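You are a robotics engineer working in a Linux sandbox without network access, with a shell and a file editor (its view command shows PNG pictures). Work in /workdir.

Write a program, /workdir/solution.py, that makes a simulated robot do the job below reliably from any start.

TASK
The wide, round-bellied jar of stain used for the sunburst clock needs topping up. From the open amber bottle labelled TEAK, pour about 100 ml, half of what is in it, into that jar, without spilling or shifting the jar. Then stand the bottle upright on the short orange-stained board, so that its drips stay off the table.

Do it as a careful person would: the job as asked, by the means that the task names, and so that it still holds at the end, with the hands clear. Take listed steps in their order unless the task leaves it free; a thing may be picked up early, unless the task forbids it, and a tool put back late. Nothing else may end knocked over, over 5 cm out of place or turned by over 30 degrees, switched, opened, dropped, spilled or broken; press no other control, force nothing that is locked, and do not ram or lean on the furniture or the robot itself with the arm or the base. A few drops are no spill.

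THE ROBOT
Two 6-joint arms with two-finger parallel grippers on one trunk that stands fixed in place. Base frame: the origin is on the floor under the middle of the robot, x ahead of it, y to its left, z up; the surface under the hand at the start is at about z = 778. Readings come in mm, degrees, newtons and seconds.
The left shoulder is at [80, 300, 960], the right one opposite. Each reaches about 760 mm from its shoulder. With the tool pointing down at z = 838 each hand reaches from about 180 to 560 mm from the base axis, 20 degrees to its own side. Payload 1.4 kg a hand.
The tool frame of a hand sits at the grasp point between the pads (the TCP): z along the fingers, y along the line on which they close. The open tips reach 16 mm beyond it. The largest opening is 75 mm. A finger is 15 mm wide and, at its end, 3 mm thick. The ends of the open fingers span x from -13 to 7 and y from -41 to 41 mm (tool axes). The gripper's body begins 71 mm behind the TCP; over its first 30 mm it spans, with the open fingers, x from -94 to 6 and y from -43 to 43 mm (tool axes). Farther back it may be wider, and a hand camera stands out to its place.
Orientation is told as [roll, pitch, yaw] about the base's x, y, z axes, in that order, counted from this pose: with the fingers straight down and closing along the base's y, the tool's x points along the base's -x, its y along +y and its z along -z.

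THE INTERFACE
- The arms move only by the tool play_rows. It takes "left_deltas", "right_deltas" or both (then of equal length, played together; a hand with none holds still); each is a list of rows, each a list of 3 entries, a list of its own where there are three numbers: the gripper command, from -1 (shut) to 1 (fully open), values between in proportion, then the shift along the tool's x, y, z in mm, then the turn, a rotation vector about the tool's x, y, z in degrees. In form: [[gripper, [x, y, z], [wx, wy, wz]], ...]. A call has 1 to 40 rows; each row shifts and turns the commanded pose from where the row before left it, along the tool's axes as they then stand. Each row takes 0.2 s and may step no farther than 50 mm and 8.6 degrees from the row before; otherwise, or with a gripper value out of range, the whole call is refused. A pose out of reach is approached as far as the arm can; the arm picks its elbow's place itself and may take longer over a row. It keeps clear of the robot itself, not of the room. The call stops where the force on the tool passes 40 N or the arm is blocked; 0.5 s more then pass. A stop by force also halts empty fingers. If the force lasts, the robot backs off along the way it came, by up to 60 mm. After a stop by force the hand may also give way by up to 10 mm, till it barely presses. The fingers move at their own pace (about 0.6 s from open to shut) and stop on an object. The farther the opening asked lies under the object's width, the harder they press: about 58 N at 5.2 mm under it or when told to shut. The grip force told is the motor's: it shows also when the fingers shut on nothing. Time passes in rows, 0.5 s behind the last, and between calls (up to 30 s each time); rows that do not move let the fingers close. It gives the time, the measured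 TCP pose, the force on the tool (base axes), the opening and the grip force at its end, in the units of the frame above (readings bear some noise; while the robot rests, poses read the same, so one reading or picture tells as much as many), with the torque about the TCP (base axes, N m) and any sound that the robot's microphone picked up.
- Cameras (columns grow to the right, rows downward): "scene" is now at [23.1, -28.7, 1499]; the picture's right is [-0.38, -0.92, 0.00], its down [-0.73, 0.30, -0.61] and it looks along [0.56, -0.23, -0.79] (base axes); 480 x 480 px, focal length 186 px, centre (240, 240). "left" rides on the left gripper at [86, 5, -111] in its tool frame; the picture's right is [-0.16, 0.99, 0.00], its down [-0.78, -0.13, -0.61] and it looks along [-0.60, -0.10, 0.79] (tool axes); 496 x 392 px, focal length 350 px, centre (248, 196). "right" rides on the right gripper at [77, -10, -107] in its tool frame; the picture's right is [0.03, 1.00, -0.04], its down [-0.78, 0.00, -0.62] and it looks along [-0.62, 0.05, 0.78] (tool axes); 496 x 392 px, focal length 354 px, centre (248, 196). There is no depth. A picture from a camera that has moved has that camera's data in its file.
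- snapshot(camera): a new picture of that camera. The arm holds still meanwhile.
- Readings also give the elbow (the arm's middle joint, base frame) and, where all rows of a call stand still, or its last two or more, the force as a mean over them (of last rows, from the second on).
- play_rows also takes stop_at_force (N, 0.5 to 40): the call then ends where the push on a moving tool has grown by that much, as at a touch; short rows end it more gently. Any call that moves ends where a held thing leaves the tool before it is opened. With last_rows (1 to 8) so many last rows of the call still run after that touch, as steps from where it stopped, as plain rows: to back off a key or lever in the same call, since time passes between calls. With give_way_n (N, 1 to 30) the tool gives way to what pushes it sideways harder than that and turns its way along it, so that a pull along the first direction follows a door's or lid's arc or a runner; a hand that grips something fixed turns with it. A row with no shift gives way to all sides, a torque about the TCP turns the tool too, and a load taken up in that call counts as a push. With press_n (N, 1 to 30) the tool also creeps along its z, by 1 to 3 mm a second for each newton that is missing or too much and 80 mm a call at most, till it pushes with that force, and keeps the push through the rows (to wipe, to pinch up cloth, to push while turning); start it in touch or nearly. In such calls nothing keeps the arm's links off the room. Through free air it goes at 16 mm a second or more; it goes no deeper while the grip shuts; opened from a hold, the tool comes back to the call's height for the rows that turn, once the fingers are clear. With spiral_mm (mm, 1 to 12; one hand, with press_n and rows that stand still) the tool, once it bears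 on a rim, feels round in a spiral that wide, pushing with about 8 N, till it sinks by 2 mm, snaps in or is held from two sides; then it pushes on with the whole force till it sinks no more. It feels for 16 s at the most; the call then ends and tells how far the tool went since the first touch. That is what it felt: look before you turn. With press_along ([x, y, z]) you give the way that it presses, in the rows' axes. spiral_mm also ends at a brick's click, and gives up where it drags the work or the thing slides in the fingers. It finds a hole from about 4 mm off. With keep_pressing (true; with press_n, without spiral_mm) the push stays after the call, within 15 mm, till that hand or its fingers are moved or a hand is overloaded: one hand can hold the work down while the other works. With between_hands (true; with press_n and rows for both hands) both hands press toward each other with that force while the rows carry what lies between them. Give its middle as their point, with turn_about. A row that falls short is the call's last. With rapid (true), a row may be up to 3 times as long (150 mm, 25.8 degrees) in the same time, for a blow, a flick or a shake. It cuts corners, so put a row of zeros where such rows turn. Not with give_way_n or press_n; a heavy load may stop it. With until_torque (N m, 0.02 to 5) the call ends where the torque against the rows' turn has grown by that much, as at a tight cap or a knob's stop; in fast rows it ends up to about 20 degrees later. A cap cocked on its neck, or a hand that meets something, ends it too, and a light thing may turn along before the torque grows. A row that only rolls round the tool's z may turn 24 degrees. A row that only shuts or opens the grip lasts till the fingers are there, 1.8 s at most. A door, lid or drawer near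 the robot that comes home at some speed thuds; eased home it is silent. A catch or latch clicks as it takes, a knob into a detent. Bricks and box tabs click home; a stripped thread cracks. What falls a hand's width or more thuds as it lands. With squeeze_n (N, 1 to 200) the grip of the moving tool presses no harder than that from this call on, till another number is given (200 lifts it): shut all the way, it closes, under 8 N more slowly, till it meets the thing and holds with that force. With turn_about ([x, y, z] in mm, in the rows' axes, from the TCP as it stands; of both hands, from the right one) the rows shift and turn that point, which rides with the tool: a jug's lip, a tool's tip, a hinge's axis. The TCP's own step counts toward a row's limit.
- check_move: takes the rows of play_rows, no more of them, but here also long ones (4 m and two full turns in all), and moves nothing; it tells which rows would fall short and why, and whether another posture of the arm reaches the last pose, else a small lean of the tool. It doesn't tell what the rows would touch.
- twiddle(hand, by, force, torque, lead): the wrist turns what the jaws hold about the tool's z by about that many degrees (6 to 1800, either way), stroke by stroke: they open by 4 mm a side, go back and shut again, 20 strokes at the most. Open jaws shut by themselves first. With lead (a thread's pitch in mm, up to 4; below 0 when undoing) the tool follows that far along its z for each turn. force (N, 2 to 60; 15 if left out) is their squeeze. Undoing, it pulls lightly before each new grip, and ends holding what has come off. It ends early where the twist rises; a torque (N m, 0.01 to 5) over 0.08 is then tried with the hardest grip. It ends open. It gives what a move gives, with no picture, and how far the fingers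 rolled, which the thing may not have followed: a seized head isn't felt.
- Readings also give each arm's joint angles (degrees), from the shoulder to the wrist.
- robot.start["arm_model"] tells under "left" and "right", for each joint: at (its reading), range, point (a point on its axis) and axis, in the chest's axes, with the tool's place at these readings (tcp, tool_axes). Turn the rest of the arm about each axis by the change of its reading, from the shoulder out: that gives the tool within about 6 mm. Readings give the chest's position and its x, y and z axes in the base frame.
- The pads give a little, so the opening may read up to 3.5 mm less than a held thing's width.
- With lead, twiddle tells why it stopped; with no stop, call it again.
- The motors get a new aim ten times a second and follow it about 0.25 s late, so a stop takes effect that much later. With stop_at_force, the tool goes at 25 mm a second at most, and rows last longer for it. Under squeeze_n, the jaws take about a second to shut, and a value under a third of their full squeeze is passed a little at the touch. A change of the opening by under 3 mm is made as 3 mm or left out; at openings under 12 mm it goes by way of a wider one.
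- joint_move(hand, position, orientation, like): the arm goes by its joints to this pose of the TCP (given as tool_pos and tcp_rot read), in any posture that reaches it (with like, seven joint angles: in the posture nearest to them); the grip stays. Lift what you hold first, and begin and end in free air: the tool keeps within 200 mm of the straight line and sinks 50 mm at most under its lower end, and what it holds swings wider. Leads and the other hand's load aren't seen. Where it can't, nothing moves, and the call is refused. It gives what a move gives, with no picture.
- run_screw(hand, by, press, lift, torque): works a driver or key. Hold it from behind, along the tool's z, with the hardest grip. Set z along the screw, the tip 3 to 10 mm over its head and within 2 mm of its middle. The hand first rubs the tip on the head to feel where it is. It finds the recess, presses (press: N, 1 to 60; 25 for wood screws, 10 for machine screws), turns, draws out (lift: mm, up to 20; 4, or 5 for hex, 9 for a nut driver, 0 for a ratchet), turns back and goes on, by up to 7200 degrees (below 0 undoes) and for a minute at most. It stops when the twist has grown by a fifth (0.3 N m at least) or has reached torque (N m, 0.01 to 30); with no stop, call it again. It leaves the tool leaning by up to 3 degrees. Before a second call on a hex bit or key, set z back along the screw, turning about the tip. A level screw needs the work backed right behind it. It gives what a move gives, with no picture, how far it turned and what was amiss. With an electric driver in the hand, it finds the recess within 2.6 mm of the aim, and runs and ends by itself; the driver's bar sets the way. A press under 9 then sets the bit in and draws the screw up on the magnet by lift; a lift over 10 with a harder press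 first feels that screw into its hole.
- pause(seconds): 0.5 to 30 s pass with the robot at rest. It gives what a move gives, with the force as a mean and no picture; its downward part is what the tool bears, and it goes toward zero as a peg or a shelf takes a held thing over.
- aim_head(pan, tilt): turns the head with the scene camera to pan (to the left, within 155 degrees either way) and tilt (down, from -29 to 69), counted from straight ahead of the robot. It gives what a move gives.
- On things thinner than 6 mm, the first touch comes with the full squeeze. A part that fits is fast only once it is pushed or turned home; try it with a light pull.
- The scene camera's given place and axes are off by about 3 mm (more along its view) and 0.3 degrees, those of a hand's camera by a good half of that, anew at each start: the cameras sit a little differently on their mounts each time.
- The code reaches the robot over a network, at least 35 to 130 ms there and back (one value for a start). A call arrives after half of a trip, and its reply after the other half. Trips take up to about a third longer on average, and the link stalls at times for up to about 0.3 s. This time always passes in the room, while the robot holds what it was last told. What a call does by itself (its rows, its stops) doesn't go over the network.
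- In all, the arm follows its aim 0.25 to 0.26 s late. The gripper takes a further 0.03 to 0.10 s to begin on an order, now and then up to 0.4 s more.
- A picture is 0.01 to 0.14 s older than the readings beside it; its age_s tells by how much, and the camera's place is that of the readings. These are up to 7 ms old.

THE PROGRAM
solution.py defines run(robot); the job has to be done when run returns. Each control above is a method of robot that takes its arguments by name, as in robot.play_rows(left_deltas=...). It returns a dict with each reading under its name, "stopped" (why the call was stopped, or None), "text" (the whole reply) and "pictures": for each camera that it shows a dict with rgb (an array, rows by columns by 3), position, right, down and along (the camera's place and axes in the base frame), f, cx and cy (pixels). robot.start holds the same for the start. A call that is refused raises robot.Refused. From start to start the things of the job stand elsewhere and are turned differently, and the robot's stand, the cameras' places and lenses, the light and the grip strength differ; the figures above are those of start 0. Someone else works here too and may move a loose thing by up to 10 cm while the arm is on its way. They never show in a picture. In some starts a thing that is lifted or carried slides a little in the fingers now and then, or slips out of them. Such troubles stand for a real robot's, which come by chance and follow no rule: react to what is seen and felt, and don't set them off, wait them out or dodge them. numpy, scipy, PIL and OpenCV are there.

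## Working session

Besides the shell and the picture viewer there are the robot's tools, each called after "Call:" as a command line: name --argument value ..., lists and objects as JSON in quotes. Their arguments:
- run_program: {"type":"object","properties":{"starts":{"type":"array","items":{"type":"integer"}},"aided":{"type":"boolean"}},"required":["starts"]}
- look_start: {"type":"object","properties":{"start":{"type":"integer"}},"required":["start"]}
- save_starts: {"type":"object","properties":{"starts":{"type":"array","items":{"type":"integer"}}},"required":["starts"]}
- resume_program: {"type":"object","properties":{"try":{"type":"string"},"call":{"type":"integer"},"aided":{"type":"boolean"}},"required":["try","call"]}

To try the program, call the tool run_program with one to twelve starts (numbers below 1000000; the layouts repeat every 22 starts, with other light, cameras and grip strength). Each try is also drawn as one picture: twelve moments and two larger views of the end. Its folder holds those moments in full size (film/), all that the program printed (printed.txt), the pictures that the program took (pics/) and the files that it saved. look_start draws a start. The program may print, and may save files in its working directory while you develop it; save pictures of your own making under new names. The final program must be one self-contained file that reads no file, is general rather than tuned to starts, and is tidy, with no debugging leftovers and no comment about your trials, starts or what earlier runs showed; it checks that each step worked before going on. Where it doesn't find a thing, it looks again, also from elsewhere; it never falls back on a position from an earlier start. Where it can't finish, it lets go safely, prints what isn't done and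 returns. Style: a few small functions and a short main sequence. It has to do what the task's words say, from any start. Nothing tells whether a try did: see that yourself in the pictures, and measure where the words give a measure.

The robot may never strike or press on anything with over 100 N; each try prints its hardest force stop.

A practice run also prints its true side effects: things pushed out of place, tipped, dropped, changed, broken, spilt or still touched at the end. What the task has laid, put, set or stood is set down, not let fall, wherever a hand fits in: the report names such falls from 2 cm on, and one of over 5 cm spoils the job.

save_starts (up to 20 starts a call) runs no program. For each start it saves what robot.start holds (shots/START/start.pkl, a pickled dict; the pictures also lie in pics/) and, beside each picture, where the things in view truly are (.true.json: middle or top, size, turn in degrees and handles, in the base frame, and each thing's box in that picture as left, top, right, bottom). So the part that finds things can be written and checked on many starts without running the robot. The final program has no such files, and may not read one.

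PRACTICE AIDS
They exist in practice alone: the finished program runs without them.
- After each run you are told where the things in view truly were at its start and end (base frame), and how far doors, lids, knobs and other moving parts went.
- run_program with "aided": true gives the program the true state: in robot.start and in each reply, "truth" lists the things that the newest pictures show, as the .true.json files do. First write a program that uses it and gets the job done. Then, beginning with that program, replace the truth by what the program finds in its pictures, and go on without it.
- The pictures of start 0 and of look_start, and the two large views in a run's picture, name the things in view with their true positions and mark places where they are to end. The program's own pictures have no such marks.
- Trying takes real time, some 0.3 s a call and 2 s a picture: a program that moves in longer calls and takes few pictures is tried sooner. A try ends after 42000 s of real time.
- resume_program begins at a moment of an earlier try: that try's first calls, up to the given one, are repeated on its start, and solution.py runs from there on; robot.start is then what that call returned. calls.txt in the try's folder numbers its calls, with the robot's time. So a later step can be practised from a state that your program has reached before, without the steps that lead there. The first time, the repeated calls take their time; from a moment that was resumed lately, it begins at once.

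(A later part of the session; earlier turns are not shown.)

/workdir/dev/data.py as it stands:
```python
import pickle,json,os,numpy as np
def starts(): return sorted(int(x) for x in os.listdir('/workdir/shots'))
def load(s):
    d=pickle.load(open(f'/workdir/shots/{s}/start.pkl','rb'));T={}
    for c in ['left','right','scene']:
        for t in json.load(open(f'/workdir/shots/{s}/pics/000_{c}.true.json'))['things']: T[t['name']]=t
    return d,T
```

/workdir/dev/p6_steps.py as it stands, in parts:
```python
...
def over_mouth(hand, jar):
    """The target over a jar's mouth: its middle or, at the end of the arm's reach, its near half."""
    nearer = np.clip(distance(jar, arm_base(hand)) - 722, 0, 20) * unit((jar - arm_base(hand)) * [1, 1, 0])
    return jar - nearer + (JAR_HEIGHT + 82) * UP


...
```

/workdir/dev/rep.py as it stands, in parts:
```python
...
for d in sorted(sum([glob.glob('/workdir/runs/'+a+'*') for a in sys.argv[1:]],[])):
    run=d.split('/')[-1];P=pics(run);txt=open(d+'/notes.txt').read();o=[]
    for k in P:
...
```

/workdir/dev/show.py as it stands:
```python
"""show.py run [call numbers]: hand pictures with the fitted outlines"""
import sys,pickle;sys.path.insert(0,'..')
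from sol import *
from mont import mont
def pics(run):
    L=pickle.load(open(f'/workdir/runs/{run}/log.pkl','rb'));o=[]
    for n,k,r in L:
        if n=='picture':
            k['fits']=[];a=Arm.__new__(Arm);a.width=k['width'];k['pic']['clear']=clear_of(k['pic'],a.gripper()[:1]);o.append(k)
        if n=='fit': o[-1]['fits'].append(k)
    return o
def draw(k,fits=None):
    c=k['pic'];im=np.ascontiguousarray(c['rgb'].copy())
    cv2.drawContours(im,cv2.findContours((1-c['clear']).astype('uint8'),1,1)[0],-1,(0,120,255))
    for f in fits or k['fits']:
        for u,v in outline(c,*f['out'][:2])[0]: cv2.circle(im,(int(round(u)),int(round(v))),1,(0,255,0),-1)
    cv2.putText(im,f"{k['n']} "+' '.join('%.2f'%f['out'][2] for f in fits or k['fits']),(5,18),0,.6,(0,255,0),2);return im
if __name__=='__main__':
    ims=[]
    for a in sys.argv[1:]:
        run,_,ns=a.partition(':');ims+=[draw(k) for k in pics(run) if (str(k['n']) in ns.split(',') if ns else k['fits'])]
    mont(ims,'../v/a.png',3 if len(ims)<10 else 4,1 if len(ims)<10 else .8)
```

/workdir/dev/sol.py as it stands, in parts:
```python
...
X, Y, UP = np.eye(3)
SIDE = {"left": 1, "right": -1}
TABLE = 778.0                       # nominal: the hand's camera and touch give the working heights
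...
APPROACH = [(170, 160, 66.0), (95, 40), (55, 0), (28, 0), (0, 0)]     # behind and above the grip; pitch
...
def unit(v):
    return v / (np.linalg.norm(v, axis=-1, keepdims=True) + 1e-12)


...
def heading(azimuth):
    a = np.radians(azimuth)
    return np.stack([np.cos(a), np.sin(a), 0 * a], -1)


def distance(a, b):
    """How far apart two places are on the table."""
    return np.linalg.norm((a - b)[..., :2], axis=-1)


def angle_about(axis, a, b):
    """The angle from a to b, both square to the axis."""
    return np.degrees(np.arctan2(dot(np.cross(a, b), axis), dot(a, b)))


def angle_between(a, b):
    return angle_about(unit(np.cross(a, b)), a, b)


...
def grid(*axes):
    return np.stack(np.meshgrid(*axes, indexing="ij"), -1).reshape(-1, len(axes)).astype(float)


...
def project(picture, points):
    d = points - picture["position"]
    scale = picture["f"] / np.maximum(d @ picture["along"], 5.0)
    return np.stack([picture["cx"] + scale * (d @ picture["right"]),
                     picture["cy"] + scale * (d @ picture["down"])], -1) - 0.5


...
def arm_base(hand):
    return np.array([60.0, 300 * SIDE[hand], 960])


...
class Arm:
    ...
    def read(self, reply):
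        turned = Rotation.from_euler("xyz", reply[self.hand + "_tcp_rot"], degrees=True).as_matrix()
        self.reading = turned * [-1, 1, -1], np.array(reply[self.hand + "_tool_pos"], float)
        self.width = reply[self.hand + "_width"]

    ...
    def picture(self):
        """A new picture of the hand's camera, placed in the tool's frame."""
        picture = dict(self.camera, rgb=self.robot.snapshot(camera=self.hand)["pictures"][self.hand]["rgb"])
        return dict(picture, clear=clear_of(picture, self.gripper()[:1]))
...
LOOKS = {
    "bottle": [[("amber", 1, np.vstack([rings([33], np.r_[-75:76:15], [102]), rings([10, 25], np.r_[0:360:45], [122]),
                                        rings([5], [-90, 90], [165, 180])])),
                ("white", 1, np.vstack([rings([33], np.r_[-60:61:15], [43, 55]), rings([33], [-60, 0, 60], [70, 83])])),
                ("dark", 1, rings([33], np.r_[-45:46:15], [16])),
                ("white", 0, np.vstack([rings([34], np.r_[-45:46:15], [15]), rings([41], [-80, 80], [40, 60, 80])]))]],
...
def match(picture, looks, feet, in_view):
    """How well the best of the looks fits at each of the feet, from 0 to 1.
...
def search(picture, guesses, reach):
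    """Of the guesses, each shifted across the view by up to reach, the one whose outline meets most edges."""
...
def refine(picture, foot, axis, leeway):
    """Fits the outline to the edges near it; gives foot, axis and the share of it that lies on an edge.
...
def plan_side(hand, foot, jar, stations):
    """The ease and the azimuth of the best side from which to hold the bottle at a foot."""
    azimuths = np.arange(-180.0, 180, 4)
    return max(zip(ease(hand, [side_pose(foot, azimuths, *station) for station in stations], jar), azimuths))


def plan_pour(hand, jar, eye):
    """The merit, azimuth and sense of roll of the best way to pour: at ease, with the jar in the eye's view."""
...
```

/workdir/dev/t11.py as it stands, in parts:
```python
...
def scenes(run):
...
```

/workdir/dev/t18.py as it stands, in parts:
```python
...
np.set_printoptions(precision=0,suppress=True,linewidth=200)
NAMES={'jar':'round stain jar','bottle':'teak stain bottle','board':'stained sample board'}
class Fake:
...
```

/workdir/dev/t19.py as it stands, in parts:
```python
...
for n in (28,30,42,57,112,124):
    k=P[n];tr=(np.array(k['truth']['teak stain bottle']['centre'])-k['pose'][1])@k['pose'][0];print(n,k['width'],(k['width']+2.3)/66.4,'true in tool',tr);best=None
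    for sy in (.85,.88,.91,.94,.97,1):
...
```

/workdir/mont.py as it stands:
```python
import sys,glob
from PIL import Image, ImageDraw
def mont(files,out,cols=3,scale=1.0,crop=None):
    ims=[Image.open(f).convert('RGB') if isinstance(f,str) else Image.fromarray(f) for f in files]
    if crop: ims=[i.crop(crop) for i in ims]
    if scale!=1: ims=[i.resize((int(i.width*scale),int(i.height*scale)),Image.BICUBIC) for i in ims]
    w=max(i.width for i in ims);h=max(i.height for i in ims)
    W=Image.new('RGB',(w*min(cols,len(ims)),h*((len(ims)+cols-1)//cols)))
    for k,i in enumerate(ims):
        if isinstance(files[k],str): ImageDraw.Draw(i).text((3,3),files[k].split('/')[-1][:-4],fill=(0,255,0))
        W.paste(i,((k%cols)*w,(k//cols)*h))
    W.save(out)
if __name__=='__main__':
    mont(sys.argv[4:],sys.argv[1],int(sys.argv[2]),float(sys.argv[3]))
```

View /workdir/v/a.png

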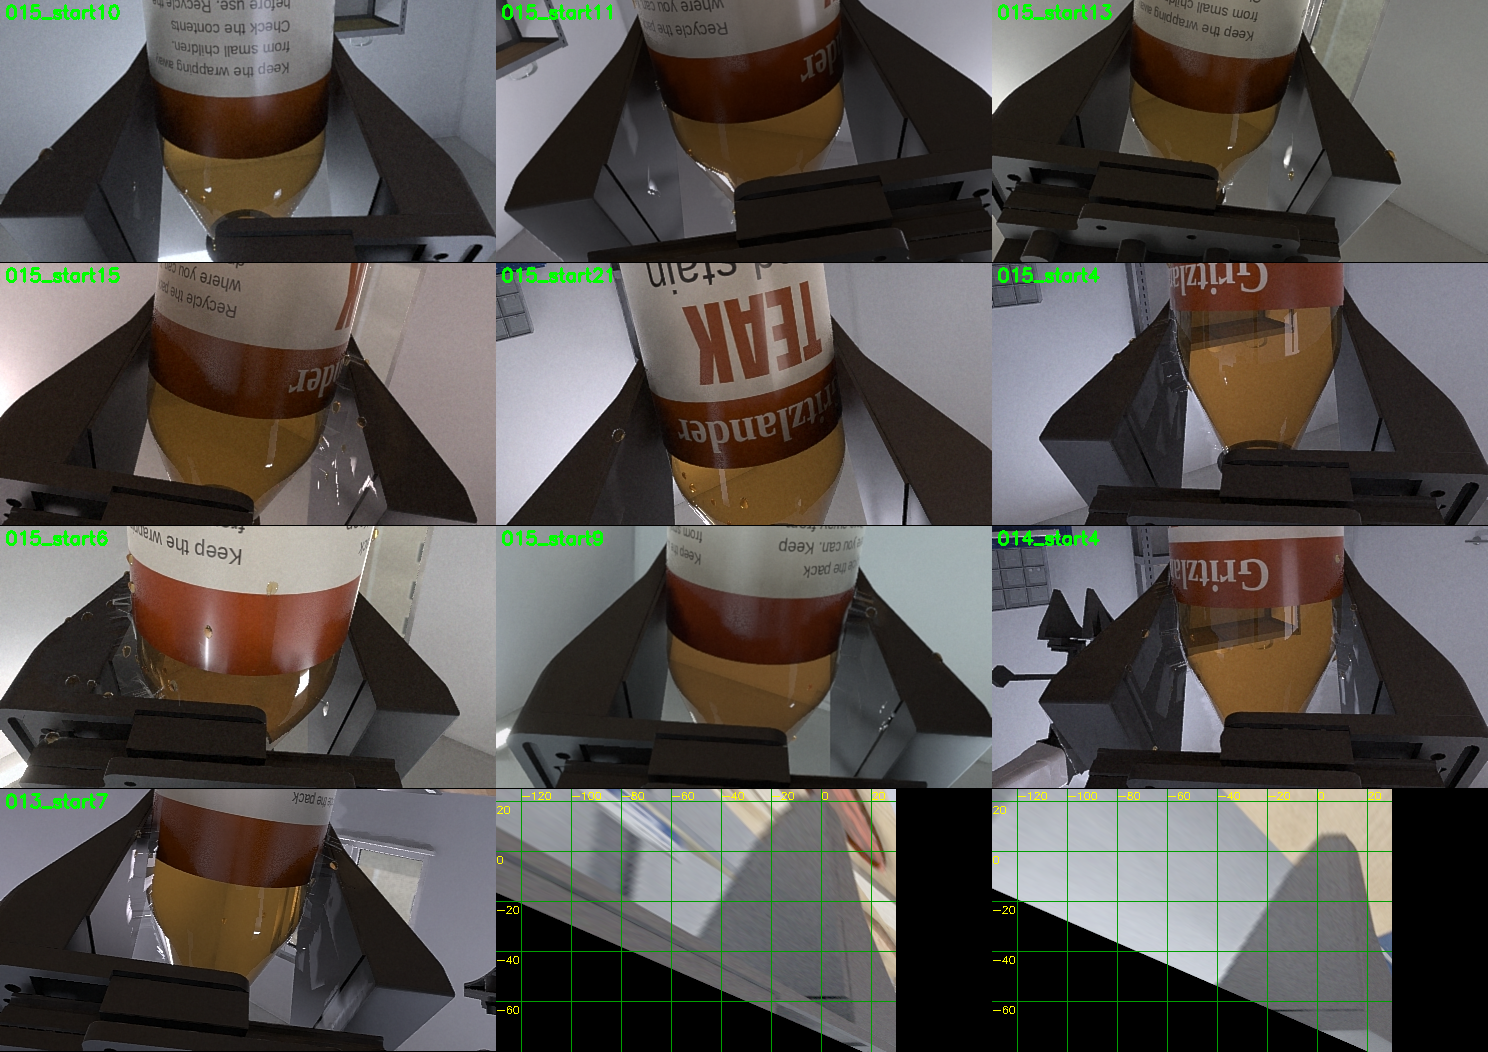

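```bash
cd /workdir/dev && cat > t10.py <<'E'
from show import *
import glob,re
np.set_printoptions(precision=0,suppress=True,linewidth=220)
def vec(s): return np.array([float(x) for x in s.replace(',',' ').split()])
for d in sorted(sum([glob.glob('/workdir/runs/'+a+'*') for a in sys.argv[1:]],[])):
    run=d.split('/')[-1];P=pics(run);txt=open(d+'/notes.txt').read();pre=txt.split('gauge')[0]
    J=re.findall(r'spot jar \[(.*?)\]',pre);B=re.findall(r'spot bottle \[(.*?)\]',pre);F=re.findall(r'foot \[(.*?)\] true \[(.*?)\]',pre)
    if not (F and B and J): continue
    bias=vec(F[-1][0])-vec(B[-1]);sc=vec(J[-1]);o=[]
    for k in P:
        if k['held'] is None or not k['truth']: continue
        ax=k['pose'][0]@k['held'][1];T=k['truth'];t=angle_between(ax,UP)
        if t>84:
            mid=k['pose'][1]+k['pose'][0]@(k['held'][0]+94*k['held'][1])
            o.append(np.r_[mid-np.array(T['teak stain bottle']['centre']),mid+107*ax-over_mouth(k['hand'],sc+bias)])
            tj=np.array(T['round stain jar']['centre'])-61*UP
    if o:
        e=np.mean(o,0)
        print(run.ljust(12),k['hand'][0],'arm err at grip',(vec(F[-1][0])-vec(F[-1][1])+94*UP),'at pour',e[:3],'scene bottle',(vec(B[-1])-vec(F[-1][1]))[:2],'jar',(sc-tj)[:2],'bias',bias,'belief err',sc+bias-tj-e[:3],'servo',e[3:5],re.findall(r'offsets (\[.*?\])',pre)[-1])
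E
python3 t10.py 014 015; for n in bottle jar board; do echo $n; for r in ../runs/015*; do grep "confirm $n" $r/notes.txt | awk '{printf "%s>%s ",$5,$6}'; echo; done; done
```

```text
014_start0   l arm err at grip [ 8. -6. -3.] at pour [11. -8.  2.] scene bottle [2. 2.] jar [0. 6.] bias [ 6. -8. -3.] belief err [-6.  6. -6.] servo [ 8. -3.] [-0.1 -0.1 -0.5 -1.1  0.5  0. ]
014_start1   l arm err at grip [-7.  8. -3.] at pour [-11.  14.  -1.] scene bottle [2. 2.] jar [3. 4.] bias [-8.  6. -5.] belief err [ 6. -4. -2.] servo [ 1. 12.] [ 0.6  1.1 -0.3  3.2 -0.9  1.3]
014_start3   l arm err at grip [-11.   1.  -2.] at pour [-8.  4.  9.] scene bottle [-3.  6.] jar [-3.  9.] bias [-8. -4.  7.] belief err [ -2.   1. -12.] servo [-2.  5.] [-0.4  1.7  0.2  3.2  1.2 -0.1]
014_start4   l arm err at grip [-0. -0. -2.] at pour [ 5.  3. -3.] scene bottle [ 4. -5.] jar [ 6. -5.] bias [-4.  5. -4.] belief err [-4. -4.  1.] servo [-11.  19.] [ 0.2  0.6 -0.7  1.1 -0.1 -1.3]
014_start5   l arm err at grip [ 3.  1. -4.] at pour [0. 2. 3.] scene bottle [-1.  4.] jar [ 0. 12.] bias [ 5. -4.  4.] belief err [ 4.  6. -7.] servo [-7.  0.] [ 0.6  0.4 -0.5 -0.8 -0.3 -3.1]
014_start8   r arm err at grip [-1. -1. -3.] at pour [ 4. -5.  0.] scene bottle [ 3. -6.] jar [-0. -7.] bias [-3.  6. -3.] belief err [-7.  4. -3.] servo [11.  2.] [-0.7  0.7 -0.2  1.6  0.4  2.7]
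015_start10  l arm err at grip [-2.  2. -2.] at pour [-1.  7. -2.] scene bottle [0. 2.] jar [10. -1.] bias [-3. -0. -5.] belief err [ 8. -8. -1.] servo [5. 2.] [ 0.2  0.4 -0.6  0.9 -0.2  0.7]
015_start11  l arm err at grip [ 0.  8. -7.] at pour [-2. 15. -5.] scene bottle [10.  3.] jar [17.  2.] bias [-9.  5.  3.] belief err [10. -8. -2.] servo [5. 3.] [ 0.6  1.1 -0.4  1.5 -1.   4. ]
015_start13  r arm err at grip [8. 2. 0.] at pour [12.  6.  7.] scene bottle [0. 3.] jar [-0.  3.] bias [ 7. -1. -6.] belief err [-5. -4. -7.] servo [6. 2.] [ 0.3 -0.1 -0.6 -0.5 -0.6  1.9]
015_start15  r arm err at grip [ 0.  4. -4.] at pour [-1. -3. -4.] scene bottle [ 4. -2.] jar [1. 1.] bias [-4.  5. -4.] belief err [-2.  9. -0.] servo [ 6. -3.] [-0.6  0.9 -0.2  2.  -0.1  6.1]
015_start21  l arm err at grip [-3.  6. -1.] at pour [-7. 14. -1.] scene bottle [4. 4.] jar [9. 8.] bias [-7.  1. -5.] belief err [ 9. -4. -0.] servo [6. 3.] [ 0.6  0.5 -0.5  1.7 -0.6  1. ]
015_start4   l arm err at grip [-0. -1. -2.] at pour [ 5.  2. -3.] scene bottle [ 4. -6.] jar [ 2. -5.] bias [-4.  5. -4.] belief err [-7. -2.  1.] servo [6. 8.] [ 0.1  0.6 -0.7  1.1 -0.1 -1.2]
015_start6   r arm err at grip [5. 1. 1.] at pour [9. 1. 1.] scene bottle [-1. -4.] jar [-2. -4.] bias [6. 5. 8.] belief err [-5.  0. -1.] servo [ 5. -1.] [-0.5  0.6 -0.9 -0.9 -0.5  2.1]
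015_start9   r arm err at grip [-8. -1. -1.] at pour [-9. -6. -0.] scene bottle [ 8. -2.] jar [10.  2.] bias [-16.   0.   9.] belief err [ 3.  8. -0.] servo [ 5. -6.] [-0.3  1.5 -0.5  1.5  0.2 -2.1]
bottle
0.70>0.69 0.70>0.67 0.67>0.60 0.47>0.47 0.00>0.00 
0.75>0.69 0.77>0.74 0.49>0.39 0.01>0.01 0.00>0.00 
0.66>0.67 0.68>0.68 0.30>0.31 0.02>0.02 0.00>0.00 
0.62>0.59 0.62>0.61 0.60>0.57 0.49>0.52 0.00>0.00 
0.72>0.70 0.62>0.57 0.00>0.00 0.00>0.00 0.00>0.00 
0.54>0.48 0.54>0.54 0.51>0.39 0.08>0.06 0.00>0.00 
0.17>0.16 0.00>0.00 0.00>0.00 0.00>0.00 0.00>0.00 
0.06>0.05 0.00>0.00 0.00>0.00 0.00>0.00 0.00>0.00 0.03>0.03 0.00>0.00 0.00>0.00 0.00>0.00 0.00>0.00 
jar
0.83>0.83 0.89>0.88 
0.91>0.90 0.92>0.92 
0.94>0.95 0.96>0.97 
0.97>0.96 0.98>0.96 
0.95>0.95 0.96>0.96 
0.86>0.88 0.89>0.89 
0.95>0.96 0.96>0.96 0.97>0.96 0.97>0.94 
0.95>0.96 0.96>0.95 
board
0.89>0.95 0.91>0.93 0.91>0.90 0.93>0.90 
0.87>0.86 0.88>0.90 0.88>0.89 0.88>0.87 
0.90>0.88 0.92>0.89 0.94>0.79 0.88>0.67 
0.93>0.91 0.92>0.91 0.93>0.92 0.81>0.82 
0.87>0.89 0.90>0.90 0.90>0.91 0.82>0.83 
0.93>0.90 0.93>0.93 0.94>0.92 0.94>0.93 
0.00>0.00 0.00>0.00 0.00>0.00 0.00>0.00 0.00>0.00 
0.88>0.85 0.91>0.90 0.69>0.69 0.44>0.44 
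```

```bash
cd /workdir/dev && cat > t21.py <<'E'
from show import *
import glob
np.set_printoptions(precision=2,suppress=True,linewidth=200)
def sq(picture,sy,sz=1):
    scale=np.array([1,sy,sz]);return dict(picture, position=picture["position"] / scale,**{key: picture[key] * scale for key in ("right", "down", "along")})
S=np.arange(.91,.991,.01);print(S)
for d in sorted(glob.glob('/workdir/runs/01[45]*')):
    run=d.split('/')[-1];P=[k for k in pics(run) if k['held'] and k['fits']];o=[]
    for k in P[:1]+P[2:8:2]:
        f,a,_=k['fits'][0]['out'];r=[]
        for sy in S:
            p=sq(k['pic'],sy);ray=unit(f+94*a-p['position'])
            r.append(refine(p,*search(p,[(f+t*ray,a) for t in range(-8,9,2)],2),[3,1,3,.5,3,.5])[2])
        o.append(r)
    print(run.ljust(12),P[0]['width'],P[-1]['width'],'%.3f'%((P[0]['width']+2.3)/66.4),np.mean(o,0),'%.2f'%S[np.mean(o,0).argmax()])
E
python3 t21.py; grep -h -m1 "fit mid" ../runs/015*/notes.txt
```

```text
[0.91 0.92 0.93 0.94 0.95 0.96 0.97 0.98 0.99]
014_start0   60.1 60.1 0.940 [0.59 0.63 0.7  0.81 0.7  0.57 0.5  0.6  0.52] 0.94
014_start1   61.0 60.7 0.953 [0.46 0.52 0.61 0.79 0.79 0.65 0.52 0.55 0.57] 0.94
014_start3   61.0 60.8 0.953 [0.57 0.62 0.65 0.76 0.84 0.75 0.72 0.65 0.62] 0.95
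014_start4   60.5 60.1 0.946 [0.62 0.66 0.75 0.8  0.84 0.8  0.7  0.64 0.58] 0.95
014_start5   61.9 61.4 0.967 [0.44 0.5  0.61 0.71 0.8  0.73 0.64 0.52 0.51] 0.95
014_start6   60.8 60.8 0.950 [0.6  0.66 0.78 0.77 0.76 0.75 0.63 0.63 0.58] 0.93
014_start8   60.5 60.2 0.946 [0.6  0.64 0.74 0.81 0.79 0.75 0.69 0.64 0.58] 0.94
014_start9   60.6 60.6 0.947 [0.63 0.67 0.75 0.81 0.85 0.83 0.73 0.68 0.65] 0.95
015_start10  60.0 60.0 0.938 [0.59 0.62 0.72 0.77 0.78 0.74 0.67 0.59 0.55] 0.95
015_start11  60.2 60.0 0.941 [0.53 0.6  0.75 0.79 0.81 0.61 0.58 0.54 0.5 ] 0.95
015_start13  60.9 60.9 0.952 [0.62 0.69 0.8  0.84 0.86 0.82 0.72 0.66 0.63] 0.95
015_start15  59.3 59.1 0.928 [0.57 0.66 0.74 0.79 0.77 0.65 0.62 0.56 0.52] 0.94
015_start21  59.8 59.6 0.935 [0.45 0.6  0.72 0.82 0.7  0.58 0.48 0.57 0.59] 0.94
015_start4   60.5 60.1 0.946 [0.58 0.66 0.71 0.79 0.81 0.78 0.66 0.64 0.58] 0.95
015_start6   60.4 56.4 0.944 [0.63 0.68 0.82 0.85 0.84 0.71 0.62 0.57 0.55] 0.94
015_start9   61.5 60.3 0.961 [0.58 0.61 0.71 0.85 0.83 0.81 0.74 0.67 0.62] 0.94
  fit mid [-70.9 -22.2 221.2] axis [  3.4 -63.4] share 0.90
  fit mid [-69.2 -17.3 206.8] axis [  3.2 -63.6] share 0.82
  fit mid [-45.3   2.8 236.2] axis [ -0.2 -59.9] share 0.83
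  fit mid [-80.7  27.1 220. ] axis [  1.  -64.5] share 0.85
  fit mid [-64.1 -17.1 222.1] axis [  1.1 -62.9] share 0.82
  fit mid [-58.1 -30.1 222.8] axis [  3.8 -62.4] share 0.77
  fit mid [-64.5  31.8 201.6] axis [ -2.  -62.7] share 0.80
  fit mid [-69.8   2.  201.3] axis [ -0.6 -64.2] share 0.85
```

```bash
cd /workdir/dev && cat > t22.py <<'E'
from show import *
import glob,re
np.set_printoptions(precision=0,suppress=True,linewidth=220)
def vec(s): return np.array([float(x) for x in s.replace(',',' ').split()])
for d in sorted(sum([glob.glob('/workdir/runs/'+a+'*') for a in sys.argv[1:]],[])):
    txt=open(d+'/notes.txt').read();t=txt[txt.rindex('spot board'):]
    b=vec(re.search(r'true \[(.*?)\]',t)[1]);az=vec(re.search(r'side \w+ \[(.*?)\]',t)[1])[1];h=heading(az);B=np.array([h,np.cross(UP,h),UP]);hand=re.search(r'side (\w+)',t)[1]
    L=[np.r_[B@(vec(x)-b-102*UP),float(tl)] for x,tl in re.findall(r' m-?\d+ true \[(.*?)\] (\d+)',t)];fin=re.findall(r'spot bottle \[(.*?)\] score (\S+) true \[(.*?)\]',t)
    if not fin: continue
    c=[l for l in L if l[2]<1.5][0];sb=vec(re.search(r'\[(.*?)\]',t)[1])
    print(d[-11:],'az-radial %.0f'%(az-angle_about(UP,X,(b-arm_base(hand))*[1,1,0])),'hover',L[3],'touch',c,'pressed',L[-1],'final',(B@(vec(fin[-1][2])-b))[:2],'seen',(B@(vec(fin[-1][0])-sb))[:2],fin[-1][1])
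E
python3 t22.py 015
```

```text
015_start10 az-radial -44 hover [ 6. -1. 23.  0.] touch [ 6. -0.  0.  0.] pressed [7. 0. 0. 1.] final [10.  2.] seen [8. 0.] 0.43
015_start11 az-radial 8 hover [ 6.  0. 24.  1.] touch [4. 0. 1. 1.] pressed [7. 1. 1. 2.] final [10. -1.] seen [ 7. -2.] 0.64
015_start13 az-radial -1 hover [ 0.  3. 20.  0.] touch [0. 3. 0. 0.] pressed [3. 2. 0. 1.] final [5. 2.] seen [5. 5.] 0.51
015_start15 az-radial -1 hover [ 0.  7. 16.  1.] touch [1. 6. 1. 1.] pressed [3. 7. 1. 2.] final [6. 8.] seen [6. 8.] 0.38
015_start21 az-radial -23 hover [ 1.  3. 23.  0.] touch [1. 3. 0. 0.] pressed [2. 5. 0. 1.] final [3. 5.] seen [4. 3.] 0.56
/015_start4 az-radial -21 hover [ 1. -2. 21.  1.] touch [ 2. -1.  0.  1.] pressed [6. 1. 0. 2.] final [8. 3.] seen [8. 3.] 0.51
/015_start9 az-radial 15 hover [-2.  8. 16.  2.] touch [-2.  7.  1.  2.] pressed [1. 7. 1. 1.] final [-1.  6.] seen [-2.  6.] 0.47
```

```bash
cd /workdir/dev && cat > t23.py <<'E'
from t11 import *
ims=[]
for d in sorted(glob.glob('/workdir/runs/01[45]*')):
    run=d.split('/')[-1];p=scenes(run)[-1];T=p['truth'];T={x['name']:x for x in (T['things'] if isinstance(T,dict) else T)}
    if 'teak stain bottle' not in T or p['tilt']>=0: continue
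    f=np.r_[T['teak stain bottle']['centre'][:2],TABLE];ff=f+grid(range(-25,26),range(-25,26),[0]);f=ff[match(p,LOOKS['bottle'],ff,1).argmax()]
    print(run,np.array([match(p,[[part]],f[None],1)[0] for part in LOOKS['bottle'][0]]))
    u,v=project(p,f+80*UP).astype(int)
    ims.append(np.vstack([cv2.resize(a[v-28:v+28,u-28:u+28],None,fx=3.5,fy=3.5,interpolation=cv2.INTER_CUBIC) for a in (p['rgb'],(np.dstack([p['maps'][k] for k in ('amber','white','dark')])*255).astype('uint8'))]))
mont(ims,'../v/a.png',7)
E
python3 t23.py; python3 - <<'E'
import sys;sys.path.insert(0,'/workdir/dev')
from sol import *
from data import *
np.set_printoptions(precision=0,suppress=True,linewidth=200)
for s in range(22):
    d,T=load(s);t={n:np.r_[T[k]['centre'][:2],TABLE] for n,k in {'jar':'round stain jar','bottle':'teak stain bottle','board':'stained sample board'}.items()}
    print(s,*[np.array([plan_side(h,t['bottle'],t['jar'],APPROACH)[0],plan_pour(h,t['jar'],d['pictures']['scene']['position'])[0],distance(t['jar'],arm_base(h))]) for h in SIDE])
E
```

```text
014_start0 [0.78 0.86 0.69 0.95]
014_start1 [0.85 0.85 0.9  0.93]
014_start3 [0.88 0.99 1.   0.7 ]
014_start4 [0.83 0.87 0.92 0.95]
014_start5 [0.01 0.08 0.   0.3 ]
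014_start6 [0.47 0.93 1.   0.82]
014_start8 [0.84 0.82 0.93 0.94]
014_start9 [0.81 0.9  0.98 0.91]
015_start10 [0.82 0.82 0.8  0.98]
015_start11 [0.83 0.95 0.94 0.94]
015_start13 [0.78 0.9  0.87 0.99]
015_start15 [0.74 0.85 0.76 0.98]
015_start21 [0.88 0.82 0.93 0.96]
015_start4 [0.8  0.86 0.89 0.95]
015_start9 [0.82 0.86 0.74 1.  ]
0 [ 18.  20. 656.] [  2.  20. 659.]
1 [ 19.  20. 676.] [ -9.  20. 639.]
2 [ 20.  20. 670.] [ 15.  20. 660.]
3 [ 10.  15. 611.] [ -16.  -19. 1211.]
4 [ 18.  20. 656.] [ -4.  20. 677.]
5 [ 20.  16. 636.] [ -16.  -18. 1148.]
6 [ -16.  -19. 1195.] [ 15.  14. 597.]
7 [ 20.  19. 714.] [ 15.  13. 725.]
8 [ 20.  20. 648.] [ 18.  20. 701.]
9 [-16.  20. 660.] [ 17.  20. 709.]
10 [ 18.  20. 647.] [ 15.  19. 714.]
11 [ 20.  14. 721.] [  4.  20. 695.]
12 [ 12.  15. 720.] [ 18.  20. 693.]
13 [-16.  20. 701.] [ 20.  13. 736.]
14 [ 20.  20. 695.] [ -1.  20. 679.]
15 [ 20.   4. 753.] [ 13.  20. 706.]
16 [ 20.  20. 697.] [ 14.  13. 727.]
17 [-16.  20. 671.] [ 19.  14. 741.]
18 [ 15.  20. 611.] [ 16.  20. 616.]
19 [ 18.  14. 723.] [ 12.  20. 687.]
20 [ 20.  20. 637.] [ 14.  20. 681.]
21 [ 17.  13. 730.] [ 16.  13. 737.]
```

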